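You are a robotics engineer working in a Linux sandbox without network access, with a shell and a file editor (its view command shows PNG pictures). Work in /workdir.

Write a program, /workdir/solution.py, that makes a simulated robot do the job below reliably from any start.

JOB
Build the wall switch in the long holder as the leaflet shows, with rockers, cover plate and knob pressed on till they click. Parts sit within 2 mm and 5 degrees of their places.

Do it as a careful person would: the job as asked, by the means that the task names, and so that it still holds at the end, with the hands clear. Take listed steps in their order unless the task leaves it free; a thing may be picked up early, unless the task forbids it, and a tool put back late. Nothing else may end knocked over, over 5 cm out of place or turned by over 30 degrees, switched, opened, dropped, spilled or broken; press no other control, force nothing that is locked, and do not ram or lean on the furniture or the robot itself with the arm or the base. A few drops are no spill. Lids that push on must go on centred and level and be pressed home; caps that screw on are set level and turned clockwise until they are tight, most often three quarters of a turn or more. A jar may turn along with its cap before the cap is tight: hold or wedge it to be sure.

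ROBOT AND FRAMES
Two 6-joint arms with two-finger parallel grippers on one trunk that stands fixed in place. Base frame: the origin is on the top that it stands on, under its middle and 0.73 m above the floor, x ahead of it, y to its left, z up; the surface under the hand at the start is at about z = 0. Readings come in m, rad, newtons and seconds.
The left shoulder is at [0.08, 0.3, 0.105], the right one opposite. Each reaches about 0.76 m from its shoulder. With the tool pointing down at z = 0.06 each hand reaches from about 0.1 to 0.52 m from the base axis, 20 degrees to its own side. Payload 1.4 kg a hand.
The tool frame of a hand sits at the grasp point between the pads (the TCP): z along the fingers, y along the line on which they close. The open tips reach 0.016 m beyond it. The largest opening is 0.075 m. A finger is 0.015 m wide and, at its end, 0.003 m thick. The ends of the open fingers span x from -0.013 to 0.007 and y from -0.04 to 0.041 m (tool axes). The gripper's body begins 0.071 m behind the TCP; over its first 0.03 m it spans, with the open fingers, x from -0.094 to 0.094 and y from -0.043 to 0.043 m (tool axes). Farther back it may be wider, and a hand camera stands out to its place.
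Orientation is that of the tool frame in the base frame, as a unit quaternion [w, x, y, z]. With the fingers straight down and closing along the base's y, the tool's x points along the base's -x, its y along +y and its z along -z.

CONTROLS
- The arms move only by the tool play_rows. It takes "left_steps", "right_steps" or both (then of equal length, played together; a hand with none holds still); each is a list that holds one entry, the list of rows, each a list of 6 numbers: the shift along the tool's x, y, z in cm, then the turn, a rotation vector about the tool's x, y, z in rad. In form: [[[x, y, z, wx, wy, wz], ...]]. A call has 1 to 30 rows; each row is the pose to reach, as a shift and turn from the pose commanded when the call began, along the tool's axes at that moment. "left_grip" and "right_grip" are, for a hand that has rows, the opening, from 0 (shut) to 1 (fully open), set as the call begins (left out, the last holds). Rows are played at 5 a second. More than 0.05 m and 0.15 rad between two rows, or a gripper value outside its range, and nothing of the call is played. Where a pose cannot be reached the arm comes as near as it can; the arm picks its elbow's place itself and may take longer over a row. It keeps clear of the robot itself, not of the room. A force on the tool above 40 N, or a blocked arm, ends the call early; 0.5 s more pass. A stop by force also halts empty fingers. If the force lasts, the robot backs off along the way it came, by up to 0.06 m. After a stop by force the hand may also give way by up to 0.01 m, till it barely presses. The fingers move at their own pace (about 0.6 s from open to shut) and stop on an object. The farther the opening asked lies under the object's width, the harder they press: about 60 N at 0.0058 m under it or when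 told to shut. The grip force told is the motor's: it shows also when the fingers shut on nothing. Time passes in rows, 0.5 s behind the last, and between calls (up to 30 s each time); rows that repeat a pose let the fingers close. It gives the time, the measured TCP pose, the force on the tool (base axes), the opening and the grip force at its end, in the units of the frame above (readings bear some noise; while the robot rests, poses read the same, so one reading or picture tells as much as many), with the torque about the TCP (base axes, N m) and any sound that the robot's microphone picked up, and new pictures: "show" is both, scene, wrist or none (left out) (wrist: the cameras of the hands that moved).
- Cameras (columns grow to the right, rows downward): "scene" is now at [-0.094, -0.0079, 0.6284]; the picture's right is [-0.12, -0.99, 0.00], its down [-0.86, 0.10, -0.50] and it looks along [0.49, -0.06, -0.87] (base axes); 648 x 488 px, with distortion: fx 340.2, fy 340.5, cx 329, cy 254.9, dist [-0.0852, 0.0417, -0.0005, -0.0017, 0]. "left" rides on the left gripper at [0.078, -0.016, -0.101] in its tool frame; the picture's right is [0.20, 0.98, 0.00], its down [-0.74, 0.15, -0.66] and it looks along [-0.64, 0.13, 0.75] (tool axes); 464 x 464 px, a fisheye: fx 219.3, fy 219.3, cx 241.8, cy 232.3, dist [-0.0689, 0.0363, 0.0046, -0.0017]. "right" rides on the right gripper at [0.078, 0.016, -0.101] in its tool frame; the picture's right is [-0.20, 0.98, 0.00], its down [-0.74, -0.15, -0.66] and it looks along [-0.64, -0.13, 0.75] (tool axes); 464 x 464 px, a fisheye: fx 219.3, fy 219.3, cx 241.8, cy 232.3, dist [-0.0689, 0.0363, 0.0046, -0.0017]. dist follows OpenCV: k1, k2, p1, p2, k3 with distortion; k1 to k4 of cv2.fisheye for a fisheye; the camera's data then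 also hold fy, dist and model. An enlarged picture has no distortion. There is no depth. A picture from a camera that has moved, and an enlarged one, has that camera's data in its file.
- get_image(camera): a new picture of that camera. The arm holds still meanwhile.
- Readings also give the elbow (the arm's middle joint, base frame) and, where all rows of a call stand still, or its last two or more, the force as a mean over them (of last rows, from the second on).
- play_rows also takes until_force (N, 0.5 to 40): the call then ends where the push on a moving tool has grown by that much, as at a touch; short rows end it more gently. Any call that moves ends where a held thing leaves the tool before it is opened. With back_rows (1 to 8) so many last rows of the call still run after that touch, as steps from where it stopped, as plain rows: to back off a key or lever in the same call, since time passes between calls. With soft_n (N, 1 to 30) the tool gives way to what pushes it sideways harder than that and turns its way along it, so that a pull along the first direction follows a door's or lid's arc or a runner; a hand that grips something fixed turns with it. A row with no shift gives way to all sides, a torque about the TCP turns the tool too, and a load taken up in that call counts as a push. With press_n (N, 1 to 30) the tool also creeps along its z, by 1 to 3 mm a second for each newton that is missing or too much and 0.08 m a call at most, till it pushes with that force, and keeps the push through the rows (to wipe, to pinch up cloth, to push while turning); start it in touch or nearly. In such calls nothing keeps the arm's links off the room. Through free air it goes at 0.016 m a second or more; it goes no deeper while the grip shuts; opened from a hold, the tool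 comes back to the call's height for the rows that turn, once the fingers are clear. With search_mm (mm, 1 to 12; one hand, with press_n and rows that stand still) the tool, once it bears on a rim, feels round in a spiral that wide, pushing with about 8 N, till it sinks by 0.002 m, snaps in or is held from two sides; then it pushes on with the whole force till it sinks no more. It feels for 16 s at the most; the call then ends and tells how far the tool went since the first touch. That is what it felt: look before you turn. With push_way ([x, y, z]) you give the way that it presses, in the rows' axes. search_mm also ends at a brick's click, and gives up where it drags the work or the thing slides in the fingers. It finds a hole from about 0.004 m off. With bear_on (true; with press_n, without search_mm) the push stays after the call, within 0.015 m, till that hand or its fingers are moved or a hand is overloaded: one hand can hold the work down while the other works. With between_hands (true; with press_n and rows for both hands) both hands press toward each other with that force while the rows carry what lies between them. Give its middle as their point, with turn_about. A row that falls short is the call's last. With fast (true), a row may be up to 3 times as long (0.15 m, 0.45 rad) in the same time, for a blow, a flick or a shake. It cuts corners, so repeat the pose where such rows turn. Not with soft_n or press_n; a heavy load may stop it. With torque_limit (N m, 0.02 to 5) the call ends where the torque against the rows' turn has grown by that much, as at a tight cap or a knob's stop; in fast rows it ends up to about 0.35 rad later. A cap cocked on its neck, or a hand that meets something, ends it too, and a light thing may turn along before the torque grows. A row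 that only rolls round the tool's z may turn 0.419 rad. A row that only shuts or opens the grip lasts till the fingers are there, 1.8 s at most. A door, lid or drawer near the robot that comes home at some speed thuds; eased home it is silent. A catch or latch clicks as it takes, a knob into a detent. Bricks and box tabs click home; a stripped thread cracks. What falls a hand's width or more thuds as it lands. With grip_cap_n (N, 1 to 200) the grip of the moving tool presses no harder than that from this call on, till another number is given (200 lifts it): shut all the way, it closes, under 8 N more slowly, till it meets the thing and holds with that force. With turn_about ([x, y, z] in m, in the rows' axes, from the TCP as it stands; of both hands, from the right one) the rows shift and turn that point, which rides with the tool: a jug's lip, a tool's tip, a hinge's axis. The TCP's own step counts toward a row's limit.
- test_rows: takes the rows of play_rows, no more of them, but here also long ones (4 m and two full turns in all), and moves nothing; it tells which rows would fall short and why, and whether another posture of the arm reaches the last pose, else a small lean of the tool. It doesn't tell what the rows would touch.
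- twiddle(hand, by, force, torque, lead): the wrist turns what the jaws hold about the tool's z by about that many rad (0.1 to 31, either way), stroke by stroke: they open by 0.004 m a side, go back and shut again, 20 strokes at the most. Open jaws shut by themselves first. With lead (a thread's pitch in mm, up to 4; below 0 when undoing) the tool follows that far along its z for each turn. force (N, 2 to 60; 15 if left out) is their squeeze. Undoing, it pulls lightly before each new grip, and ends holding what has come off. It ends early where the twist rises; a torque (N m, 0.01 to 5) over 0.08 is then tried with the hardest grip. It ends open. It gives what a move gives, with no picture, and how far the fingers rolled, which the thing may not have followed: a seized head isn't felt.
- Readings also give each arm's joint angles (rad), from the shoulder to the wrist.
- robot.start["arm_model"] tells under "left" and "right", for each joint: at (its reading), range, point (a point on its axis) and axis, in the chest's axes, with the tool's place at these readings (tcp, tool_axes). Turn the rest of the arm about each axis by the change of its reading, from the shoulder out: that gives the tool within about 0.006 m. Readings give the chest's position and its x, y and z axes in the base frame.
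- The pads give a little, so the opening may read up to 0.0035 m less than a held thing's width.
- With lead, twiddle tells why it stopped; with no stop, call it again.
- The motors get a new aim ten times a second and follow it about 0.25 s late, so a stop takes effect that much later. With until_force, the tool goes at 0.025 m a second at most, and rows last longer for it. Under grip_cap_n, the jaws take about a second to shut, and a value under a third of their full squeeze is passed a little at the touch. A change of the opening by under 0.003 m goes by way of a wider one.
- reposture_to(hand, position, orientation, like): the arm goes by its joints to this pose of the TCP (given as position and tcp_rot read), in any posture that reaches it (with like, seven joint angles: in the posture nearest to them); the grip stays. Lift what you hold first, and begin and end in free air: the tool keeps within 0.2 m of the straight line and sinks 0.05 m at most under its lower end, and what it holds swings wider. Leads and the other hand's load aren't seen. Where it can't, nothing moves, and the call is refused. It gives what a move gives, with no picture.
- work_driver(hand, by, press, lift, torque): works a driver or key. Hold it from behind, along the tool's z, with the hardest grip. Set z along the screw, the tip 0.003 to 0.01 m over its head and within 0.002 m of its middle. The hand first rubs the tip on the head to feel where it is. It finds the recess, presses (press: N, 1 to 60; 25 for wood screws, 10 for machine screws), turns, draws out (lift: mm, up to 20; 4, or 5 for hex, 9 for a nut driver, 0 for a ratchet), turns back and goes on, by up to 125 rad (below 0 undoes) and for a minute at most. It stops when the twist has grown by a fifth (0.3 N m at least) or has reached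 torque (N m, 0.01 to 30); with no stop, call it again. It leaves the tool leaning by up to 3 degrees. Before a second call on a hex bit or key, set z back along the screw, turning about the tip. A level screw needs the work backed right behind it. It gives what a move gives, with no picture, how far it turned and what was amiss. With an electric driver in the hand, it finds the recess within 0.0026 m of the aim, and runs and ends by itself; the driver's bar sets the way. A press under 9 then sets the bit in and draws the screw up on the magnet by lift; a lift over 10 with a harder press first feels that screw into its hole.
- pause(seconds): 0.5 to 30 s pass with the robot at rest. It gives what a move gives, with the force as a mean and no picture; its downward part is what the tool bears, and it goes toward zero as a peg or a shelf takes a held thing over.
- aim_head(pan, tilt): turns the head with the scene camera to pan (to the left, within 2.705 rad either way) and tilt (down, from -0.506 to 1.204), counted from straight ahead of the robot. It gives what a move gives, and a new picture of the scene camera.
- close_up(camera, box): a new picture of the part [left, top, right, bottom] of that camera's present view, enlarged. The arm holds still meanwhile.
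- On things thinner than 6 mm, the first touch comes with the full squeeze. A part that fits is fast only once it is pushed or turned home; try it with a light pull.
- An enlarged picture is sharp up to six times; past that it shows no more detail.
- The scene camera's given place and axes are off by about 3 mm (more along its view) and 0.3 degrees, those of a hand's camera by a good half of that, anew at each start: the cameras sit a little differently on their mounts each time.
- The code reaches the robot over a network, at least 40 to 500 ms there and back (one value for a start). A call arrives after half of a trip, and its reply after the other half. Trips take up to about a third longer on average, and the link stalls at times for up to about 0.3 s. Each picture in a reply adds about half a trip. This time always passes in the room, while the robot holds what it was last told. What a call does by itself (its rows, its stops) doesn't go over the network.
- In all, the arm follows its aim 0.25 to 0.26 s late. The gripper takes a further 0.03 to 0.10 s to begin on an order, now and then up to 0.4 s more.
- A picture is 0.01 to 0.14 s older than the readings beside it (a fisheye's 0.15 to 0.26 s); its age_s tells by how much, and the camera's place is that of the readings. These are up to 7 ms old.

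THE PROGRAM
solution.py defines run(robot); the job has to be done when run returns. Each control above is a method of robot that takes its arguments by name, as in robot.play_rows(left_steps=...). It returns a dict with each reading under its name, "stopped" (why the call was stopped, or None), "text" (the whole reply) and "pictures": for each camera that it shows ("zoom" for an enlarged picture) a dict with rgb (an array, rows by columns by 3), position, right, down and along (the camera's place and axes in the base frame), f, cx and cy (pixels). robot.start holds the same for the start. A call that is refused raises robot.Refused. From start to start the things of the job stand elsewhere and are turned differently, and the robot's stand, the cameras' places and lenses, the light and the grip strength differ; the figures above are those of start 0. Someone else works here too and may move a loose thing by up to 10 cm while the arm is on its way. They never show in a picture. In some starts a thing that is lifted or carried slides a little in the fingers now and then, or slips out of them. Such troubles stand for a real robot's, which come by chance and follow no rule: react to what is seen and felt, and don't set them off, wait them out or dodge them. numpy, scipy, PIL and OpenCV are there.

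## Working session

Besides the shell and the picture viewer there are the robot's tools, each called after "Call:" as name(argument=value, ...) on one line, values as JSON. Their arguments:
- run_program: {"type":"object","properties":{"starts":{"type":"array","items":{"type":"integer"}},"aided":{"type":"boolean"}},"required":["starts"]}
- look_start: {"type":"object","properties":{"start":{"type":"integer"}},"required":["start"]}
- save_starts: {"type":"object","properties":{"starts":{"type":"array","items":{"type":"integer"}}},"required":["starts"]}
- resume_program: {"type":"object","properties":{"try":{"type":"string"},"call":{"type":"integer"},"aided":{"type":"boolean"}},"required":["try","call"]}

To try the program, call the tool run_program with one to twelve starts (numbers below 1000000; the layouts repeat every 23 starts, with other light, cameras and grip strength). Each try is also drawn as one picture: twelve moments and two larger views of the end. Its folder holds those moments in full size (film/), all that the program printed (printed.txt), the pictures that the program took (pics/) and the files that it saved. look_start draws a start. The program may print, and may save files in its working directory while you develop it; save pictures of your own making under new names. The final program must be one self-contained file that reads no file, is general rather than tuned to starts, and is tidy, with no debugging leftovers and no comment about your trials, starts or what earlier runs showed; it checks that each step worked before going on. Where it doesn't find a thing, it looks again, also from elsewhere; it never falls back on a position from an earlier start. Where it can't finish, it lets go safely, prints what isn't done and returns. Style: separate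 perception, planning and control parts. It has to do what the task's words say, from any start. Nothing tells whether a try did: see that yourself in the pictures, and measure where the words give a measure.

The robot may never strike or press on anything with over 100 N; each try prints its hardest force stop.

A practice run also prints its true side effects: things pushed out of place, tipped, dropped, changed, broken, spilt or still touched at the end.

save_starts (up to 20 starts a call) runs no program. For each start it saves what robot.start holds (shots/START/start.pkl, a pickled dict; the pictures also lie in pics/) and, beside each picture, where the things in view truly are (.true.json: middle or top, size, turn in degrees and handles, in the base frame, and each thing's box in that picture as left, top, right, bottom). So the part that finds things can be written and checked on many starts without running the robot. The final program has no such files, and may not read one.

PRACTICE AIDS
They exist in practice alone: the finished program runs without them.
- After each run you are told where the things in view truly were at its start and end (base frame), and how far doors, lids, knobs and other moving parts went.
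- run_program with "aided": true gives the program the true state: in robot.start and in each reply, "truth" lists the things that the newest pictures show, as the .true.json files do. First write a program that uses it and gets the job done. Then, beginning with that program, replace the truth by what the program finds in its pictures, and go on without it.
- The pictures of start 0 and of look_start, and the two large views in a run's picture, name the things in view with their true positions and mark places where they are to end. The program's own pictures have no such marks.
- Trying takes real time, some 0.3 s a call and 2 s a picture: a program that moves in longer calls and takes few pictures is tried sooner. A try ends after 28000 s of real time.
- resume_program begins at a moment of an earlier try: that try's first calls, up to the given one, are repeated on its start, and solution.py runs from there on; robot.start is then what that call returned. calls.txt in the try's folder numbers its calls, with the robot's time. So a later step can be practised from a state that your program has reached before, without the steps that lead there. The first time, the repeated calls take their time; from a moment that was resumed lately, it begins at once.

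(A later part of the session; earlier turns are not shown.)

```bash
cd /workdir; cat src/00_head.py src/10_geometry.py src/20_shape.py src/25_kit.py src/27_hand.py
```

```text
"""Builds the wall switch in its holder, in the order that the leaflet shows.

The file has five parts: geometry, the kit's shapes, perception, planning and control.
Every part is located by fitting its edges to camera pictures.  The arms' own readings
are a few degrees off, so each hand is steered by what its camera sees.
Lengths are in metres unless a name or a docstring says millimetres; angles are in radians.
"""
import functools
import itertools
import re
from contextlib import contextmanager, suppress
from dataclasses import astuple, dataclass, field, replace

import cv2
import numpy as np
from scipy import fft
from scipy.spatial import ConvexHull, KDTree
from scipy.spatial.distance import cdist
from scipy.spatial.transform import Rotation

MM = 0.001
DEG = np.pi / 180
UP = np.array([0.0, 0.0, 1.0])
HANDS = ("left", "right")


class Setback(Exception):
    """A step did not work out and may be tried again."""
# ======================================================================================
# Geometry
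# ======================================================================================

def rigid(turn=(0, 0, 0), shift=(0, 0, 0)):
    """A 4 x 4 pose from a rotation (vector or matrix) and a position."""
    turn = np.asarray(turn, float)
    pose = np.eye(4)
    pose[:3, :3] = turn if turn.ndim == 2 else cv2.Rodrigues(turn)[0]
    pose[:3, 3] = shift
    return pose


def flat(x=0.0, y=0.0, z=0.0, yaw=0.0):
    """A level pose."""
    return rigid((0, 0, yaw), (x, y, z))


def inverse(pose):
    return rigid(pose[:3, :3].T, -pose[:3, :3].T @ pose[:3, 3])


def carry(pose, points):
    """Points given in a pose's axes, in the axes that the pose is given in."""
    return np.asarray(points, float) @ pose[:3, :3].T + pose[:3, 3]


def turn_of(pose):
    return Rotation.from_matrix(pose[:3, :3]).as_rotvec()


def offset_of(pose):
    """Shift and rotation vector of a pose, as six numbers."""
    return np.concatenate([pose[:3, 3], turn_of(pose)])


def nudged(pose, offset):
    """A pose moved by six numbers along and about its own axes."""
    return pose @ rigid(offset[3:], offset[:3])


def raised(pose, height):
    return flat(z=height) @ pose


def raised_to(pose, level):
    return raised(pose, max(0.0, level - pose[2, 3]))


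def yaw_of(pose):
    return np.arctan2(pose[1, 0], pose[0, 0])


def tilt_of(pose):
    return np.arccos(np.clip(pose[2, 2], -1, 1))


def apart(first, second):
    """Level distance between two poses."""
    return np.linalg.norm(first[:2, 3] - second[:2, 3])


def wrapped(angle, period=2 * np.pi):
    return (angle + period / 2) % period - period / 2


def unit(vectors):
    vectors = np.asarray(vectors, float)
    return vectors / (np.linalg.norm(vectors, axis=-1, keepdims=True) + 1e-12)


def swung(start, end):
    """The least turn that takes one direction to another, as a pose."""
    axis = np.cross(start, end)
    return rigid(unit(axis) * np.arctan2(np.linalg.norm(axis), np.dot(start, end)))


def steps_between(first, last, length, angle):
    """Evenly spaced poses after the first up to the last, no farther apart than given."""
    turn = turn_of(inverse(first) @ last)
    shift = last[:3, 3] - first[:3, 3]
    count = max(1, int(np.ceil(max(np.linalg.norm(shift) / length, np.linalg.norm(turn) / angle))))
    return [rigid(first[:3, :3] @ rigid(turn * k / count)[:3, :3], first[:3, 3] + shift * k / count)
            for k in range(1, count + 1)]


def box_corners(low, high):
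    return np.array(list(itertools.product(*zip(low, high))), float)


class Solid:
    """A convex body, kept as its corners and its bounding planes."""

    def __init__(self, corners, planes=None):
        self.corners = np.asarray(corners, float)
        if planes is None:
            planes = np.unique(ConvexHull(self.corners).equations.round(7), axis=0)
        self.planes = planes

    def moved(self, pose):
        return Solid(carry(pose, self.corners), self.planes @ inverse(pose))

    def grown(self, margin):
        return Solid(self.corners, self.planes - (0, 0, 0, margin))

    def hides(self, eye, points, margin=0.0):
        """Which of the points the body, grown by a margin, hides from the eye."""
        at_eye = self.planes[:, :3] @ eye + self.planes[:, 3] - margin
        rate = (points - eye) @ self.planes[:, :3].T
        crossing = -at_eye / np.where(np.abs(rate) < 1e-12, 1e-12, rate)
        enter = np.where(rate <= -1e-12, crossing, 0.0).max(axis=1)
        leave = np.where(rate > -1e-12, crossing, 1.0).min(axis=1)
        return np.maximum(enter, 0.0) < np.minimum(leave, 1.0)


def balls_of(points, radius):
    """Points with a radius as a fourth column."""
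    return np.insert(np.asarray(points, float).reshape(-1, 3), 3, radius, axis=1)


class Obstacles:
    """Several solids, measured against in one go."""

    def __init__(self, solids):
        self.planes = np.concatenate([solid.planes for solid in solids])
        self.starts = np.cumsum([0] + [len(solid.planes) for solid in solids[:-1]])

    def clearance(self, balls):
        """A lower bound of the least gap between the balls and the solids."""
        gaps = np.maximum.reduceat(self.planes[:, :3] @ balls[:, :3].T + self.planes[:, 3:], self.starts)
        return (gaps.min(axis=0) - balls[:, 3]).min()
# ======================================================================================
# The kit's shapes
# ======================================================================================

class Shape:
    """A thing's edges as sample points, and the solids that it fills.  Drawn in millimetres.

    A sample has a place, a direction, the normals of the two faces that meet there, the
    radius that rounds them off, a weight and, inside a pocket, the mouth it is seen through.
    """

    NO_MOUTH = (0, 0, 0, 0, 0)

    def __init__(self, pitch):
        self.pitch = pitch
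        self.rows = []
        self.solids = []
        self._table = None

    def sample(self, place, direction, first, second, radius=0.0, weight=1.0, mouth=NO_MOUTH):
        first, second = unit(first), unit(second)
        axis = np.asarray(place, float) - radius * (first + second) / (1 + first @ second)
        self.rows.append([*axis * MM, *unit(direction), *first, *second, radius * MM, weight,
                          *np.multiply(mouth, MM)])

    def line(self, start, end, first=UP, second=UP, **style):
        start, end = np.asarray(start, float), np.asarray(end, float)
        count = self.count(np.linalg.norm(end - start))
        for share in (np.arange(count) + 0.5) / count:
            self.sample(start + share * (end - start), end - start, first, second, **style)
        return self

    def count(self, length):
        return max(1, int(round(length / self.pitch)))

    def outline(self, size, z, middle=(0, 0), trim=0.5, face=1, wall=0, **style):
        """Four sides of a level rectangle; face: up or down; wall: outward, inward or none."""
        for axis, sign in itertools.product((0, 1), (-1, 1)):
            out, along = sign * np.eye(3)[axis], np.eye(3)[1 - axis]
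            centre = np.array([*middle, z]) + out * size[axis] / 2
            half = along * (size[1 - axis] / 2 - trim)
            first = face * UP if face else wall * out
            self.line(centre - half, centre + half, first, wall * out if wall else first, **style)
        return self

    def circle(self, diameter, z, middle=(0, 0), slopes=(0, 0), **style):
        """A level circle; the slopes tell by how many degrees its two faces look outward rather than up."""
        for angle in np.linspace(0, 2 * np.pi, self.count(np.pi * diameter), endpoint=False):
            out = np.array([np.cos(angle), np.sin(angle), 0.0])
            self.sample(np.array([*middle, z]) + out * diameter / 2, np.cross(UP, out),
                        *(np.cos(slope * DEG) * UP + np.sin(slope * DEG) * out for slope in slopes), **style)
        return self

    def posts(self, size, low, high, corner):
        """The four upright, rounded edges of a block."""
        for sx, sy in itertools.product((-1, 1), repeat=2):
            x, y = sx * size[0] / 2, sy * size[1] / 2
            self.line((x, y, low + 0.5), (x, y, high - 0.5), (sx, 0, 0), (0, sy, 0), radius=corner)
        return self

    def fill(self, size, low, high, middle=(0, 0)):
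        corners = box_corners((-size[0] / 2, -size[1] / 2, low), (size[0] / 2, size[1] / 2, high))
        self.solids.append(Solid((corners + (*middle, 0)) * MM))
        return self

    def block(self, size, height, corner, bevel):
        self.outline(size, height, trim=corner, wall=1, radius=bevel)
        self.outline(size, 0, trim=corner, face=-1, wall=1, radius=bevel, weight=0.5)
        return self.posts(size, 0, height, corner)

    def pocket(self, size, top, floor, middle=(0, 0), bevel=0.0, floor_weight=0.3):
        mouth = (*middle, top, size[0] / 2, size[1] / 2)
        self.outline(size, top, middle, trim=1.0, wall=-1, radius=bevel)
        return self.outline(size, floor, middle, trim=1.0, face=0, wall=-1, weight=floor_weight, mouth=mouth)

    @property
    def table(self):
        if self._table is None:
            self._table = np.array(self.rows)
        return self._table

    def seen_from(self, eye):
        """Places, directions and weights of the samples; the weight is 0 where one can't be seen."""
        table = self.table
        axis, direction, first, second = (table[:, k:k + 3] for k in (0, 3, 6, 9))
        radius, weight, mouth = table[:, 12], table[:, 13], table[:, 14:]
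        ray = unit(eye - axis)
        facing = ((first * ray).sum(1) > 0.02).astype(int) + ((second * ray).sum(1) > 0.02)
        crest = unit(first + second)
        rim = unit(np.cross(direction, ray))
        rim *= np.sign((rim * crest).sum(1))[:, None]
        places = axis + radius[:, None] * np.where(facing[:, None] == 2, crest, rim)
        soft = (facing == 2) & (radius > 0.9 * MM)
        at_mouth = places + ray * ((mouth[:, 2] - places[:, 2]) / np.maximum(ray[:, 2], 1e-3))[:, None]
        sunk = (mouth[:, 3] > 0) & ((np.abs(at_mouth[:, :2] - mouth[:, :2]) > mouth[:, 3:]).any(1) | (ray[:, 2] < 0))
        slant = np.linalg.norm(np.cross(direction, ray), axis=1)
        return places, direction, weight * slant * ((facing > 0) & ~soft & ~sunk)


class Group:
    """Several shapes at fixed poses, seen as one; they may hide each other."""

    def __init__(self, members):
        self.members = list(members)
        self.owned = [[solid.moved(pose) for solid in shape.solids] for shape, pose, _ in self.members]
        self.solids = [solid for solids in self.owned for solid in solids]

    def seen_from(self, eye):
        parts = []
        for index, (shape, pose, trust) in enumerate(self.members):
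            places, directions, weights = shape.seen_from(carry(inverse(pose), eye))
            places, weights = carry(pose, places), weights * trust
            for other, solids in enumerate(self.owned):
                for solid in solids if other != index else ():
                    weights = weights * ~solid.hides(eye, places, 0.1 * MM)
            parts.append((places, directions @ pose[:3, :3].T, weights))
        return tuple(np.concatenate(column) for column in zip(*parts))
BAY_PITCH = 25.0


def holder_shape():
    size, top = (174.9, 95.1), 15.7
    shape = Shape(2.5).block(size, top, 5.6, 0.2).fill(size, 0, top - 5)
    shape.pocket((127.3, 54.9), top, 11)
    for sx, sy in itertools.product((-1, 1), repeat=2):
        shape.circle(6.8, top + 0.5, (sx * 79.6, sy * 40.6), weight=0.5)
    front = (0, -1, 0)
    label = [(x, -47.6, z) for x, z in ((-40.1, 3.2), (40.1, 3.2), (40.1, 11.9), (-40.1, 11.9))]
    for start, end in zip(label, label[1:] + label[:1]):
        shape.line(start, end, front, front, weight=0.5)
    return shape


def frame_shape():
    shape = Shape(2.0).block((126, 54), 12, 3.3, 0.2).fill((126, 54), 0, 12)
    for bay in range(4):
        shape.pocket((22.75, 40.75), 12, 3, ((bay - 1.5) * BAY_PITCH, 0), floor_weight=0.15)
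    for side in (-1, 1):
        shape.circle(4.2, 12, (side * 56, 0))
    return shape


def body_shape():
    shape = Shape(1.0).block((22, 40), 19, 1.5, 0.4).fill((22, 40), 0, 19)
    return shape.pocket((13.8, 28.8), 19, 14, bevel=0.45)


def dimmer_shape():
    housing = Shape(1.0).block((22, 40), 19, 1.5, 0.4).fill((22, 40), 0, 19)
    shaft = Shape(1.0).posts((5.9, 5.9), 19, 27.5, 2.95).circle(5.9, 28.8, slopes=(0, 90), radius=1.4, weight=0.5)
    return Group([(housing, np.eye(4), 1.0), (shaft.fill((6, 6), 19, 29), np.eye(4), 1.0)])


def slider_shape():
    shape = Shape(0.8).block((12.9, 28), 10.4, 0.8, 0.25).fill((13, 28), 0, 10.6)
    shape.outline((6.9, 26.1), 10.5)
    for side in (-1, 1):
        shape.circle(4.9, 11, (0, side * 8.45), weight=0.5)
    return shape


def rocker_shape():
    size, half_x, half_y, crest, dip = (23.2, 40), 11.3, 19.75, 12.45, 9.25
    shape = Shape(1.0).posts(size, 0, 8, 1.0).fill(size, 0, 12)
    shape.outline(size, 0, trim=1, face=-1, wall=1, radius=0.4, weight=0.5)
    shape.outline((14.5, 29.65), 0, trim=1, face=-1, weight=0.5)
    shape.line((-half_x, 0, dip), (half_x, 0, dip), weight=0.6)
    for sy in (-1, 1):
        slope = (0, sy * (dip - crest), half_y)
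        shape.line((-half_x, sy * half_y, crest), (half_x, sy * half_y, crest), slope, (0, sy, 0), radius=0.2)
        for sx in (-1, 1):
            shape.line((sx * half_x, 0, dip), (sx * half_x, sy * half_y, crest), slope, (sx, 0, 0), radius=0.2)
    return shape


def cover_shape():
    shape = Shape(2.0).block((140, 60), 7.5, 5.3, 0.6)
    for side in (-1, 1):
        shape.fill((140, 9), 0, 8, (0, side * 25.5)).fill((20, 42), 0, 8, (side * 60, 0))
    return shape.pocket((100.1, 41.9), 7.5, 0.3, bevel=0.4)


def knob_shape():
    shape = Shape(0.8).posts((21.1, 21.1), 0, 11, 10.55).fill((20, 20), 0, 15).circle(15.0, 15.3)
    shape.circle(21.0, 12.3, slopes=(61, 90), radius=1.0).circle(17.7, 15.3, slopes=(0, 61), radius=1.0)
    return shape.circle(20.7, 0, slopes=(180, 90), radius=0.3, weight=0.7).circle(6.5, 0, slopes=(180, 180), weight=0.5)


def leaflet_shape():
    """The leaning board with its grid of steps; the origin is the middle of its lower edge."""
    lean = rigid((60 * DEG, 0, 0), (0, 0, 3))
    face = lean[:3, 2]
    shape = Shape(8.0)
    upright = [((x, 0), (x, 302)) for x in (-210, 210)] + [((x, 9), (x, 271)) for x in (-201, -67, 67, 201)]
    level = [((-210, y), (210, y)) for y in (0, 302)] + [((-201, y), (201, y)) for y in (95.5, 183, 271)]
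    for start, end in upright + level:
        shape.line(carry(lean, (*start, 0)), carry(lean, (*end, 0)), face, face)
    profile = ((-3, 0), (-3, 6), (148, 266), (156, 266), (190, 0))
    shape.solids.append(Solid(np.array([(x, y, z) for x in (-210, 210) for y, z in profile]) * MM))
    return shape


@dataclass(frozen=True)
class Tint:
    """The ranges of a colour: the logarithms of red over green and of red over blue, and green itself."""
    red: tuple = (-0.15, 0.22)
    warmth: tuple = (-0.3, 0.5)
    green: tuple = (0, 300)

    def fits(self, colour):
        red, green, blue = colour
        values = np.log(red / green), np.log(red / blue), green
        return all(low <= value <= high for value, (low, high) in zip(values, astuple(self)))


@dataclass(frozen=True, eq=False, repr=False)
class Kind:
    """A kind of part.  Its origin is the middle of its underside and it is fitted gripped across its y."""
    name: str
    shape: Shape
    size_mm: tuple
    face_mm: float          # height of the top face
    patch_mm: tuple         # (x from, x to, y from, y to): where, mirrored, the top shows its colour
    tint: Tint
    tips_mm: float = 0.0    # how high above its underside the fingertips end
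    entry_mm: float = 0.0   # how far above its seat it first meets what guides it
    clicks: bool = False
    round: bool = False
    righted: object = None          # of a part that lies tipped: its kind after a quarter turn back about y
    righted_axes: object = None     # the pose of that kind's axes in this one's

    @property
    def upright(self):
        return self.righted.upright if self.righted else self

    @property
    def upright_axes(self):
        return self.righted_axes @ self.righted.upright_axes if self.righted else np.eye(4)

    @property
    def size(self):
        return np.array(self.size_mm) * MM

    @property
    def radius(self):
        return np.hypot(*self.size[:2]) / 2

    @property
    def large(self):
        return self.radius > 50 * MM

    @property
    def corners(self):
        return box_corners(self.size * (-0.5, -0.5, 0), self.size * (0.5, 0.5, 1))

    def solids(self, pose):
        return [solid.moved(pose) for solid in self.shape.solids]


def tipped(kind, yaw=0.0):
    """The kind that a part is when it is turned by a yaw and then falls over by a quarter turn about y."""
    turn = rigid((0, np.pi / 2, 0)) @ flat(yaw=yaw)
    corners = carry(turn, kind.corners)
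    middle = carry(turn, kind.shape.solids[0].corners.mean(axis=0))
    axes = flat(*-middle[:2], -corners[:, 2].min()) @ turn
    return replace(kind, shape=Group([(kind.shape, axes, 1.0)]), size_mm=np.ptp(corners, axis=0) / MM,
                   tips_mm=max(2.5, (middle[2] - corners[:, 2].min()) / MM - 4),
                   round=kind.upright.round and not kind.round, righted=kind, righted_axes=axes)


@functools.cache
def stances(kind):
    """The ways in which a part may come to lie: upright, on its side, upside down, on its end."""
    side = tipped(kind)
    return [kind] if kind.large else [kind, side, tipped(side)] + ([] if kind.round else [tipped(kind, np.pi / 2)])


GREY, WHITE, DARK = Tint(), Tint(warmth=(-0.18, 0.5), green=(85, 300)), Tint((-0.25, 0.35), (-0.5, 0.7), (0, 150))
BLUE, RED = Tint((-1.5, 0.08), (-3, -0.05)), Tint((0.25, 3), (0.1, 3))
OCHRE, BRASS = Tint((-0.06, 0.45), (-0.01, 1.4), (55, 300)), Tint((-0.08, 0.7), (-0.05, 3))
# For the colour of a part's top: the colour of the part as a whole, from any side.
BULK_TINTS = {GREY: Tint((-0.25, 0.3), (-0.4, 0.55)), WHITE: Tint((-0.2, 0.25), (-0.3, 0.5), (65, 300)), DARK: DARK,
              BLUE: Tint((-1.5, -0.08), (-3, -0.3)), RED: Tint((0.2, 3), (0.1, 3)),
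              OCHRE: Tint((-0.08, 0.3), (0.17, 0.9)), BRASS: Tint((-0.28, 0.7), (-0.25, 3))}

HOLDER = Kind("holder", holder_shape(), (175, 95, 16), 15.7, (0, 70, 32, 44), GREY)
FRAME = Kind("switch frame", frame_shape(), (126, 54, 12), 12, (0, 58, 22, 25.5), GREY, 6, 5)
BODY = Kind("switch body", body_shape(), (22, 40, 19), 19, (0, 9, 16, 18.5), BLUE, 11, 9)
DIMMER = Kind("dimmer module", dimmer_shape(), (22, 40, 29), 19, (0, 9, 10, 18), OCHRE, 11, 9)
SLIDER = Kind("contact slider", slider_shape(), (13, 28, 11), 10.4, (0, 2, 0, 4.5), BRASS, 5.5, 5)
RED_ROCKER = Kind("red rocker", rocker_shape(), (23.2, 40, 12.4), 11, (0, 9, 3, 17), RED, 3, 6, True)
WHITE_ROCKER = Kind("white rocker", RED_ROCKER.shape, (23.2, 40, 12.4), 11, (0, 9, 3, 17), WHITE, 3, 6, True)
COVER = Kind("cover plate", cover_shape(), (140, 60, 8), 7.5, (53, 66, 0, 26), WHITE, 1.5, 19.5, True)
KNOB = Kind("dimmer knob", knob_shape(), (21, 20.5, 15.3), 13, (6.2, 6.8, 6.2, 6.8), DARK, 4, 9, True, True)
LOOK_ALIKES = (DIMMER, WHITE_ROCKER)    # in warm light their colours differ little
LEAFLET = leaflet_shape()
TIP = 16 * MM
WIDEST = 75 * MM
FINGER_FRONT = 7.3
# Along a finger, in millimetres of the tool's axes: z, x of its slanted back, its thickness.
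FINGER_PROFILE = ((16, -5, 2.6), (0, -20, 6.5), (-25, -40, 15), (-43, -60, 24), (-56, -94, 30), (-72, -94, 30))


def finger_sections(opening, side):
    """The four corners of each cross-section of one finger, in the tool's axes."""
    return np.array([[(x, side * (opening / MM / 2 + out), z) for x in (FINGER_FRONT, back) for out in (0, thick)]
                     for z, back, thick in FINGER_PROFILE]) * MM


FINGER_SOLIDS = {side: [Solid(finger_sections(0, side)[rows].reshape(-1, 3)) for rows in ([0, 1], [1, 2, 3], [3, 4, 5])]
                 for side in (-1, 1)}
PALM = Solid(box_corners((-94, -55, -110), (10, 55, -66)) * MM)


def hand_solids(opening):
    return [PALM] + [solid.moved(flat(y=side * opening / 2))
                     for side, solids in FINGER_SOLIDS.items() for solid in solids]


def between_pads(kind, hold):
    """A part's pose in the tool's axes as the pads leave it: in the middle between them, and square to them."""
    axes = hold[:3, :3].T
    across = unit(hold[1, :2] @ axes[:2]) if kind.round else max([*axes, *-axes], key=lambda axis: axis[1])
    turn = rigid(np.cross(across, (0, 1, 0)))[:3, :3] @ hold[:3, :3]
    return rigid(turn, hold[:3, 3] * (1, 0, 1))


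def finger_skin():
    """Points spread over the outside and the edges of a shut finger on the tool's +y side."""
    sections = finger_sections(0, 1)
    levels = np.vstack([np.linspace(low, high, count, endpoint=False)
                        for low, high, count in zip(sections, sections[1:], (4, 4, 5, 3, 1))])
    outside = np.linspace(levels[:, 1], levels[:, 3], 4).reshape(-1, 3)
    return np.vstack([outside, levels[:, 0], levels[:, 2]])


FINGER_SKIN = finger_skin()
PALM_SKIN = np.array(list(itertools.product(np.linspace(-94, 10, 5), np.linspace(-50, 50, 5), (-66, -88, -110)))) * MM
WRIST_BALLS = balls_of([(-0.044, 0, z) for z in (-0.11, -0.145, -0.18)], 0.038)


def hand_balls(opening, camera, load=()):
    """The hand, its camera and the points of a load as balls in the tool's axes."""
    finger = FINGER_SKIN + (0, opening / 2, 0)
    points = np.vstack([finger, finger * (1, -1, 1), PALM_SKIN, np.reshape(load, (-1, 3))])
    return np.vstack([balls_of(points, 0), WRIST_BALLS, balls_of(camera + (0, 0, -0.014), 0.027)])


def fingers_shape(opening):
    """The fingers' outline as the hand's own camera sees it, in the tool's axes."""
    shape = Shape(0.6)
    front, end = (1, 0, 0), (0, 0, 1)
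    for side in (-1, 1):
        def at(x, out, z):
            return x, side * (opening / MM / 2 + out), z
        inner = (0, -side, 0)
        shape.line(at(FINGER_FRONT, 0.5, 16), at(FINGER_FRONT, 2.0, 16), front, end, radius=1.5, weight=4)
        shape.line(at(FINGER_FRONT, 3.13, 14), at(FINGER_FRONT, 5.59, 0), front, (0, side, 0))
        shape.line(at(FINGER_FRONT, 6.46, -8), at(FINGER_FRONT, 11.66, -22), front, (0, side, 0.3), weight=0.5)
        shape.line(at(5, 0.23, 16), at(-3, 0.24, 16), end, inner)
        shape.line(at(-8, 0.24, 13), at(-26, 0.77, -7), (-1, 0, 1), inner, weight=0.5)
    return shape
```

```bash
cd /workdir; cat src/30_view.py src/40_detect.py src/42_tumbled.py
```

```text
# ======================================================================================
# Perception
# ======================================================================================

class View:
    """One picture with its lens and the camera's pose."""

    def __init__(self, picture):
        self.rgb = np.ascontiguousarray(picture["rgb"])
        self.height, self.width = self.rgb.shape[:2]
        left, _, right = np.linalg.svd(np.array([picture[k] for k in ("right", "down", "along")], float).T)
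        self.pose = rigid(left @ right, picture["position"])
        self.focal = np.array([picture["f"], picture.get("fy", picture["f"])], float)
        self.centre = np.array([picture["cx"], picture["cy"]], float)
        self.model = picture.get("model")
        self.dist = picture.get("dist")
        self.tone = cv2.GaussianBlur(self.rgb.astype(np.float32), (0, 0), 0.7)

    def pixels(self, points):
        """Where points given in the camera's axes show."""
        points = np.asarray(points, float)
        side, depth = points[..., :2], points[..., 2:]
        if self.model == "fisheye":
            angle = np.arctan2(np.linalg.norm(side, axis=-1, keepdims=True), depth)
            bend = sum(k * np.minimum(angle, 1.5) ** (2 * n + 2) for n, k in enumerate(self.dist))
            plane = unit(side) * angle * (1 + bend)
        else:
            plane = side / np.maximum(depth, 1e-3)
            if self.dist is not None:
                k1, k2, p1, p2, k3 = self.dist
                x, y = plane[..., :1], plane[..., 1:]
                r2 = np.minimum(x * x + y * y, 4.0)
                plane = plane * (1 + k1 * r2 + k2 * r2 ** 2 + k3 * r2 ** 3) + np.concatenate(
                    [2 * p1 * x * y + p2 * (r2 + 2 * x * x), p1 * (r2 + 2 * y * y) + 2 * p2 * x * y], -1)
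        return plane * self.focal + self.centre

    def shows(self, pixels, border=2.0):
        """Which of these pixel positions lie in the picture."""
        size = np.array([self.width - 1, self.height - 1])
        inside = ((pixels >= border) & (pixels <= size - border)).all(axis=-1)
        if self.model == "fisheye":
            inside &= np.linalg.norm(pixels - self.centre, axis=-1) < self.width / 2 - border
        return inside

    @staticmethod
    def lookup(image, pixels):
        """The image's values at a two-dimensional array of pixel positions."""
        return cv2.remap(image, pixels.astype(np.float32), None, cv2.INTER_LINEAR,
                         borderMode=cv2.BORDER_REPLICATE)

    def edges_across(self, pixels, normals, reach):
        """Offsets and strengths of the edges met along each normal within a reach in pixels."""
        steps = np.arange(-reach - 2, reach + 3)
        line = pixels[:, None] + steps[None, :, None] * normals[:, None]
        aside = 1.5 * (normals[:, ::-1] * (1, -1))[:, None]
        before, on, after = (self.lookup(self.tone, line + k * aside) for k in (-1, 0, 1))
        profile = (before + on + after) / 3
        slope = np.linalg.norm(profile[:, 2:] - profile[:, :-2], axis=2) / 2
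        level = profile[:, 2:-2] + 30
        contrast = np.linalg.norm((profile[:, 3:-1] - profile[:, 1:-3]) / level, axis=2) / 2
        askew = np.linalg.norm((after - before)[:, 2:-2] / level, axis=2) / 3
        low, mid, high = slope[:, :-2], slope[:, 1:-1], slope[:, 2:]
        peak = (mid > low) & (mid >= high) & self.shows(line[:, 2:-2], 1.0)
        offsets = steps[2:-2] + 0.5 * (high - low) / np.maximum(2 * mid - low - high, 1e-6) * peak
        return offsets, np.maximum(contrast - 1.2 * askew - 0.006, 0) * peak


@dataclass
class Trace:
    """The samples of a shape that a view shows."""
    index: np.ndarray
    places: np.ndarray
    weights: np.ndarray
    pixels: np.ndarray
    normals: np.ndarray
    share: float


@dataclass
class Fit:
    """A shape's pose in the camera's axes, how sure it is, and how well the picture bears it out."""
    pose: np.ndarray
    information: np.ndarray
    support: float
    share: float


def trace(view, shape, pose, screens=()):
    """Projects a shape at a pose in the camera's axes; screens are (solid, margin) in those axes."""
    places, directions, weights = shape.seen_from(inverse(pose)[:3, 3])
    index = np.flatnonzero(weights > 0)
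    points = carry(pose, places[index])
    pixels = view.pixels(points)
    keep = view.shows(pixels) & (points[:, 2] > 0.01)
    for solid, margin in screens:
        keep &= ~solid.hides(np.zeros(3), points, margin)
    index, points, pixels = index[keep], points[keep], pixels[keep]
    along = unit(view.pixels(points + 0.2 * MM * directions[index] @ pose[:3, :3].T) - pixels)
    return Trace(index, places[index], weights[index], pixels, along[:, ::-1] * (1, -1),
                 weights[index].sum() / max(weights.sum(), 1e-9))


def sensitivity(view, pose, traced):
    """How each sample moves along its normal, in pixels, with the six offsets of the pose."""
    points = carry(pose, traced.places)
    step = 0.01 * MM
    pull = np.stack([((view.pixels(points + step * axis) - traced.pixels) * traced.normals).sum(1) / step
                     for axis in pose[:3, :3].T], axis=1)
    return np.hstack([pull, np.cross(traced.places, pull)])


def match_edges(view, traced, blur):
    """For each sample the offset to the edge that it most likely belongs to, and the belief in it."""
    offsets, strengths = view.edges_across(traced.pixels, traced.normals, int(2.5 * blur + 1.5))
    likeness = strengths * np.exp(-0.5 * (offsets / blur) ** 2)
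    total = likeness.sum(1)
    return (likeness * offsets).sum(1) / (total + 1e-9), total / (total + 0.012)


def fit_shape(view, shape, expected, sureness, start=None, screens=(), blurs=(4, 3, 2, 1.5, 1.2, 1, 1, 1), slop=0.0):
    """Fits a shape's edges to a picture, given an expected pose and that pose's information matrix.

    The slop is how much larger or smaller the thing may look without being any nearer or farther.
    """
    pose = expected if start is None else start
    information = np.zeros((6, 6))
    for blur in blurs:
        traced = trace(view, shape, pose, screens)
        if len(traced.index) < 8:
            return Fit(pose, np.zeros((6, 6)), 0.0, 0.0)
        misses, belief = match_edges(view, traced, blur)
        rates = sensitivity(view, pose, traced)
        weights = traced.weights * belief / (2.0 * blur) ** 2
        spokes = traced.places - traced.places.mean(axis=0)
        swell = slop * (rates[:, :3] * spokes).sum(1) / np.linalg.norm(spokes, axis=1).mean()
        weighted = weights[:, None] * (rates - np.outer(swell, (weights * swell) @ rates) / (1 + weights @ swell ** 2))
        information = weighted.T @ rates
        drift = offset_of(inverse(expected) @ pose)
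        pose = nudged(pose, np.linalg.solve(information + sureness, weighted.T @ misses - sureness @ drift))
    return Fit(pose, information, *support_of(view, shape, pose, screens))


def edge_hits(view, traced, pose):
    """For each sample, from 0 to 1, how clearly the picture has an edge right there."""
    offsets, strengths = view.edges_across(traced.pixels, traced.normals, 3)
    slack = np.clip(0.3 * MM * view.focal[0] / np.linalg.norm(carry(pose, traced.places), axis=1), 1.0, 2.5)
    return np.minimum((strengths * (np.abs(offsets) < slack[:, None])).max(axis=1) / 0.012, 1.0)


def support_of(view, shape, pose, screens=()):
    """The share of the shape's shown edges that the picture has too, and the share that is shown."""
    traced = trace(view, shape, pose, screens)
    if len(traced.index) < 8:
        return 0.0, 0.0
    return float(np.average(edge_hits(view, traced, pose), weights=traced.weights)), traced.share


def sureness_of(shift, height, tilt, yaw):
    """The information matrix of a pose with these spreads."""
    return np.diag(1.0 / np.array([shift, shift, height, tilt, tilt, yaw]) ** 2)


def edge_field(tone, spread=1.0):
    """Edge directions as complex numbers of doubled angle, near 1 in size on a clear edge."""
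    gx = cv2.Sobel(tone, cv2.CV_32F, 1, 0, scale=1 / 8) / (tone + 30)
    gy = cv2.Sobel(tone, cv2.CV_32F, 0, 1, scale=1 / 8) / (tone + 30)
    xx, yy, xy = (gx * gx).sum(2), (gy * gy).sum(2), (gx * gy).sum(2)
    energy = xx + yy
    level = 0.5 * energy + 0.5 * cv2.dilate(energy, np.ones((3, 3), np.uint8)) + 0.03 ** 2
    return (cv2.GaussianBlur((xx - yy) / level, (0, 0), spread)
            + 1j * cv2.GaussianBlur(2 * xy / level, (0, 0), spread)).astype(np.complex64)


class Matcher:
    """Slides edge templates over an edge field."""

    def __init__(self, edges, margin):
        self.size = tuple(fft.next_fast_len(n + margin) for n in edges.shape)
        self.spectrum = fft.fft2(edges, self.size)

    def scores(self, pixels, normals, weights):
        """The template's score for each shift, as rows by columns; negative shifts wrap round."""
        template = np.zeros(self.size, np.complex64)
        columns, rows = np.rint(pixels).astype(int).T
        np.add.at(template, (rows % self.size[0], columns % self.size[1]),
                  weights / weights.sum() * (normals[:, 0] + 1j * normals[:, 1]) ** 2)
        return fft.ifft2(self.spectrum * np.conj(fft.fft2(template))).real


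def peaks_of(scores, count, radius, least):
    """(score, row, column) of the best local maxima."""
    scores = np.ascontiguousarray(scores, np.float32)
    tops = (scores >= cv2.dilate(scores, np.ones((2 * radius + 1,) * 2, np.uint8))) & (scores > least)
    return sorted(((scores[r, c], r, c) for r, c in zip(*np.nonzero(tops))), reverse=True)[:count]


def seek_shape(view, shape, expected, sureness, reach, screens=(), variants=((0,) * 6,), tries=3, slop=0.0):
    """Fits a shape that may lie up to a reach aside from where it is expected."""
    distance = np.linalg.norm(expected[:3, 3])
    scale = view.focal[0] / distance
    shrink = int(np.clip(round(0.7 * MM * scale), 1, 4))
    span = int(reach * scale / shrink) + 1
    tone = cv2.resize(view.tone, None, fx=1 / shrink, fy=1 / shrink, interpolation=cv2.INTER_AREA)
    matcher = Matcher(edge_field(tone), 2 * span)
    shifts = np.arange(-span, span + 1)
    guesses = []
    for variant in variants:
        pose = nudged(expected, variant)
        traced = trace(view, shape, pose, screens)
        if len(traced.index) < 8:
            continue
        scores = matcher.scores((traced.pixels + 0.5) / shrink - 0.5, traced.normals, traced.weights)
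        middle = carry(pose, np.average(traced.places, axis=0, weights=traced.weights))
        rates = np.stack([view.pixels(middle + MM * axis) - view.pixels(middle) for axis in np.eye(3)], 1) / MM
        for score, row, column in peaks_of(scores[np.ix_(shifts, shifts)], 2, 2, 0.02):
            move = np.linalg.pinv(rates) @ (shrink * shifts[[column, row]])
            guesses.append((score, rigid(shift=move) @ pose))
    guesses.sort(key=lambda guess: -guess[0])
    blurs = (1.8 * shrink, 1.5 * shrink, 1.2 * shrink, max(shrink, 1.2), max(0.7 * shrink, 1.2), 1.2, 1, 1, 1)
    fits = [fit_shape(view, shape, expected, sureness, start, screens, blurs, slop)
            for start in [pose for _, pose in guesses[:tries]] + [expected]]
    return max(fits, key=lambda fit: fit.support * min(1.0, fit.share / max(fits[-1].share, 1e-3) + 0.2))
@dataclass(eq=False)
class Sighting:
    """A loose part that was found."""
    kind: Kind
    pose: np.ndarray
    support: float
    merit: float = 0.0
    failed_grasps: list = field(default_factory=list)

    @property
    def middle(self):
        return carry(self.pose, self.kind.size * UP / 2)

    @property
    def perched(self):
        """Whether it lies on or leans against something."""
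        return self.pose[2, 3] > 4 * MM or tilt_of(self.pose) > 2 * DEG


LYING = sureness_of(10 * MM, 2 * MM, 0.5 * DEG, 10 * DEG)


def grounded(view, seen):
    """The level pose on the bench that lies on the line of sight to a pose in the camera's axes."""
    pose, eye = view.pose @ seen, view.pose[:3, 3]
    return flat(*(eye + (pose[:3, 3] - eye) * eye[2] / (eye[2] - pose[2, 3])), yaw_of(pose))


def colour_at(view, points):
    """The median colour at points given in the camera's axes."""
    return np.median(view.lookup(view.tone, view.pixels(points)[None])[0], axis=0) + 4


def colour_fits(view, kind, pose):
    """Whether the top of an upright part, posed in the camera's axes, has its kind's colour."""
    xs, ys = (np.outer((-1, 1), np.linspace(*kind.patch_mm[k:k + 2], 4)).ravel() for k in (0, 2))
    return kind.tint.fits(colour_at(view, carry(pose, np.array([(x, y, kind.face_mm) for x in xs for y in ys]) * MM)))


class TopView:
    """A picture redrawn as seen from straight above, in which top faces keep their outlines."""

    HEIGHT = 13 * MM

    def __init__(self, view, middle, half, cell):
        self.view, self.cell = view, cell
        ticks = np.arange(-half, half, cell)
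        grid = np.stack(np.meshgrid(middle[0] + ticks, middle[1] + ticks), axis=-1)
        pixels = view.pixels(carry(inverse(view.pose), np.insert(grid, 2, self.HEIGHT, axis=2)))
        shown = view.shows(pixels)
        x, y, width, height = cv2.boundingRect(shown.astype(np.uint8))
        crop = np.s_[y:y + max(height, 2), x:x + max(width, 2)]
        self.grid, self.shown = grid[crop], shown[crop]
        per_cell = cell * view.focal[0] / np.linalg.norm(view.pose[:3, 3] - (*middle[:2], 0))
        tone = view.lookup(cv2.GaussianBlur(view.tone, (0, 0), max(0.3, 0.45 * per_cell)), pixels[crop])
        self.matcher = Matcher(edge_field(tone, 0.8) * self.shown, 24)

    def guesses(self, kind, count, least):
        """Level poses at which a kind's top face may lie, the likeliest first."""
        eye, face = self.view.pose[:3, 3], kind.face_mm * MM
        places, directions, weights = kind.shape.seen_from(100 * UP)
        top = (weights > 0.2) & (np.abs(places[:, 2] - face) < 3.5 * MM)
        growth = (eye[2] - self.HEIGHT) / (eye[2] - face)
        yaws = [0.0] if kind.round else np.arange(0, np.pi, 2.2 * self.cell / kind.radius)
        rows, columns = self.shown.shape
        best, best_yaw = np.zeros((rows, columns), np.float32), np.zeros((rows, columns))
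        for yaw in yaws:
            turn = flat(yaw=yaw)[:2, :2].T
            scores = self.matcher.scores(places[top, :2] @ turn * growth / self.cell,
                                         unit(directions[top, 1::-1] * (1, -1)) @ turn, weights[top])
            better = scores[:rows, :columns] > best
            best[better], best_yaw[better] = scores[:rows, :columns][better], yaw
        return [flat(*(eye[:2] + (self.grid[r, c] - eye[:2]) / growth), 0, best_yaw[r, c])
                for _, r, c in peaks_of(best * self.shown, count, 3, least)]


def find_parts(view, kinds, middle, half, screens=(), least=0.7):
    """What a picture shows standing on the bench within a square; a part that suits two kinds is listed as both."""
    to_camera = inverse(view.pose)
    tops, found = {}, []
    for kind in kinds:
        cell = 2 * MM if kind.large else 0.9 * MM
        if cell not in tops:
            tops[cell] = TopView(view, middle, half, cell)
        guesses = [to_camera @ guess for guess in tops[cell].guesses(kind, 40, 0.07)]
        guesses = [guess for guess in guesses if colour_fits(view, kind, guess)][:25 if kind.large else 10]
        for guess in guesses:
            blur = max(1.5, 1.2 * cell * view.focal[0] / np.linalg.norm(guess[:3, 3]))
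            fit = fit_shape(view, kind.shape, guess, LYING, screens=screens, blurs=np.geomspace(blur, 0.9, 6))
            if fit.support > least and fit.share > 0.75 and colour_fits(view, kind, fit.pose):
                found.append(Sighting(kind, grounded(view, fit.pose), fit.support * fit.share ** 0.3))
    return [part for kind in kinds for part in distinct(other for other in found if other.kind is kind)]


def overlap(first, second):
    """Whether two sightings claim the same spot."""
    return any((np.abs(carry(inverse(a.pose), b.pose[:3, 3])[:2]) < a.kind.size[:2] / 2 + 3 * MM).all()
               for a, b in ((first, second), (second, first)))


def same_spot(first, second):
    return apart(first.pose, second.pose) < 10 * MM


def merit_of(sighting):
    return sighting.merit


def distinct(sightings, worth=lambda sighting: sighting.support + 4 * sighting.kind.upright.radius):
    """Of sightings that claim the same spot, keeps the best; the best come first."""
    kept = []
    for sighting in sorted(sightings, key=worth, reverse=True):
        if not any(overlap(sighting, other) for other in kept):
            kept.append(sighting)
    return kept
BENCH_TOP = Solid(box_corners((-2, -2, -1), (2, 2, 0)))


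class Window:
    """The edges that a picture has in a square round a point, but for those of known things."""

    def __init__(self, view, point, half, cell, known, screens):
        self.view, self.cell = view, cell
        self.centre = carry(inverse(view.pose), point)
        self.distance, self.sight = np.linalg.norm(self.centre), swung(UP, self.centre)
        ticks = np.arange(-half, half, cell)
        self.grid = carry(self.sight, np.insert(np.stack(np.meshgrid(ticks, ticks), axis=-1), 2, self.distance, axis=2))
        pixels, per_cell = view.pixels(self.grid), cell * view.focal[0] / self.distance
        free = view.shows(pixels) & (KDTree(known.pixels).query(pixels)[0] > 1.2 * per_cell)
        for solid, margin in screens:
            free &= ~solid.hides(np.zeros(3), self.grid.reshape(-1, 3), margin).reshape(free.shape)
        tone = view.lookup(cv2.GaussianBlur(view.tone, (0, 0), max(0.3, 0.4 * per_cell)), pixels)
        self.matcher = Matcher(edge_field(tone, 0.8) * free, 12)

    def level_turns(self, kind):
        """For each of a part's stances, its turns in the window's axes when it lies level."""
        to_window = rigid((self.view.pose @ self.sight)[:3, :3].T)
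        for stance in stances(kind):
            yaws = [0.0] if stance.round else np.arange(0, 2 * np.pi, 1.6 * self.cell / kind.radius)
            yield [to_window @ flat(yaw=yaw) @ rigid(stance.upright_axes[:3, :3]) for yaw in yaws]

    def leaning_turns(self, kind):
        """For each side from which a part looks different, its turns in the window's axes."""
        step, rolls = (10 if kind.large else 15) * DEG, np.arange(0, 2 * np.pi, 2.4 * self.cell / kind.radius)
        for polar in np.arange(step / 2, np.pi, step):
            for bearing in np.linspace(0, np.pi, 1 if kind.round else int(np.pi * np.sin(polar) / step) + 1, False):
                turns = [flat(yaw=roll) @ rigid((0, polar, 0)) @ flat(yaw=bearing) for roll in rolls]
                yield [turn for turn in turns
                       if not kind.large or tilt_of(self.view.pose @ self.sight @ turn) < 45 * DEG]

    def scores(self, kind, turn):
        """How well a part with this turn matches, for each cell that its middle may lie in."""
        pose = raised(turn, self.distance) @ rigid(shift=-kind.size * UP / 2)
        places, directions, weights = kind.shape.seen_from(inverse(pose)[:3, 3])
        places, normals = carry(pose, places), unit((directions @ pose[:3, :3].T)[:, 1::-1] * (1, -1))
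        outline = places[:, :2] * self.distance / places[:, 2:] / self.cell
        cells = np.unique(np.rint(outline / 2) @ (1, 1000), return_inverse=True)[1]
        weights = weights / (np.bincount(cells, weights)[cells] + 1)
        scores = self.matcher.scores(outline, normals, weights) * np.sqrt(weights.sum())
        return scores[:len(self.grid), :len(self.grid)]

    def guesses(self, kind, groups):
        """Poses in the camera's axes at which a part may lie with one of these turns, the likeliest first."""
        found = []
        for turns in filter(None, groups):
            scores = np.array([self.scores(kind, turn) for turn in turns])
            for score, r, c in peaks_of(scores.max(axis=0), 16, 3, 0.08):
                pose = raised(turns[scores[:, r, c].argmax()], self.distance) @ rigid(shift=-kind.size * UP / 2)
                found.append((score, swung(self.centre, self.grid[r, c]) @ self.sight @ pose))
        return [pose for _, pose in sorted(found, key=lambda guess: -guess[0])]


def evidence(view, shape, pose, known, screens):
    """Millimetres of a shape's edges that a picture has, less those that it lacks.

    Edges that merge count once, and those that lie along the trace of known things prove nothing.
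    """
    traced = trace(view, shape, pose, screens)
    scale = view.focal[0] * MM / np.linalg.norm(pose[:3, 3])
    crowd = np.maximum(1 - cdist(traced.pixels, traced.pixels) / (2 * scale), 0).sum(axis=1)
    parallel = np.abs(traced.normals @ known.normals.T) > 0.9
    gaps = cdist(traced.pixels, known.pixels).min(axis=1, where=parallel, initial=np.inf) / scale
    votes = np.minimum(2 * edge_hits(view, traced, pose) - 1, np.clip(gaps - 1, 0, 1))
    return float(2 * np.sqrt(traced.weights) / crowd @ votes)


def settled(pose, points, eye, ground, rise):
    """A pose drawn back along the line of sight by a rise, and then moved on till these points meet the ground."""
    points = carry(pose, points)
    ray = unit(points.mean(axis=0) - eye)
    travel = rise / ray[2]
    for _ in range(40):
        gap = ground.clearance(balls_of(points + travel * ray, 0))
        if gap < 0.05 * MM:
            break
        travel += gap
    return rigid(shift=travel * ray) @ pose


def as_it_lies(view, kind, fit, merit, ground):
    """The sighting for a fit of a part: in its nearest stance, and level if it is about level."""
    spins = [view.pose @ fit.pose @ flat(yaw=yaw * DEG) for yaw in range(0, 360, 4 if kind.round else 180)]
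    stance, pose = min(((stance, spin @ inverse(stance.upright_axes)) for stance in stances(kind) for spin in spins),
                       key=lambda option: tilt_of(option[1]))
    part = Sighting(stance, pose, fit.support, merit - min(tilt_of(pose) / DEG, 15))
    if tilt_of(pose) * kind.radius < 4 * MM and (stance.righted or pose[2, 3] < 6 * MM):
        underside = [stance.size * (x, y, 0) for x, y in itertools.product((-0.3, 0, 0.3), repeat=2)]
        level = flat(*part.middle - stance.size * UP / 2, yaw_of(pose))
        part.pose = settled(level, underside, view.pose[:3, 3], ground, 10 * MM)
    return part


def find_tumbled(view, kind, point, half, bench, screens, tries, least):
    """The best sighting of a part within a square round a point, however it lies on the bench; or None."""
    to_camera, corners = inverse(view.pose), kind.shape.solids[0].corners
    core = np.vstack([share * corners + (1 - share) * corners.mean(axis=0) for share in (0.25, 0.5, 0.75)])
    scene = Group((thing.kind.shape, thing.pose, 1.0) for thing in bench.things)
    known, ground = trace(view, scene, to_camera), Obstacles([BENCH_TOP, *scene.solids])
    taken = [solid for part in bench.loose if not part.kind.large and not kind.large
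             for solid in part.kind.solids(to_camera @ part.pose)]
    screens = [*screens, (bench.board.moved(to_camera), 0.0)]

    def plausible(pose):
        points = carry(pose, core)
        return (BULK_TINTS[kind.tint].fits(colour_at(view, points))
                and not any(solid.hides(np.zeros(3), 1.2 * points, 2 * MM).mean() > 0.8 for solid in taken))

    def rests(pose):
        return abs(ground.clearance(balls_of(carry(view.pose @ pose, [*core, *kind.corners]), 0))) < 10 * MM

    window, found = Window(view, point, half, (2.4 if kind.large else 1.3) * MM, known, screens), []
    blurs = np.geomspace(max(1.5, 1.2 * window.cell * view.focal[0] / window.distance), 0.9, 9)
    for turns, tilt in ((window.level_turns(kind), 1 * DEG), (window.leaning_turns(kind), 12 * DEG)):
        for guess in itertools.islice(filter(plausible, window.guesses(kind, turns)), tries):
            pose = settled(view.pose @ guess, core, view.pose[:3, 3], ground, 70 * MM)
            to_bench = transfer(rigid(pose[:3, :3]))
            sureness = to_bench.T @ sureness_of(5 * MM, 5 * MM, tilt, 12 * DEG) @ to_bench
            fit = fit_shape(view, kind.shape, to_camera @ pose, sureness, screens=screens, blurs=blurs)
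            if fit.support > 0.6 and fit.share > 0.5 and plausible(fit.pose) and rests(fit.pose):
                merit = evidence(view, kind.shape, fit.pose, known, screens)
                found.append(as_it_lies(view, kind, fit, merit, ground))
    return max((part for part in found if part.merit > least * (6 if kind.large else 1)), key=merit_of, default=None)
```

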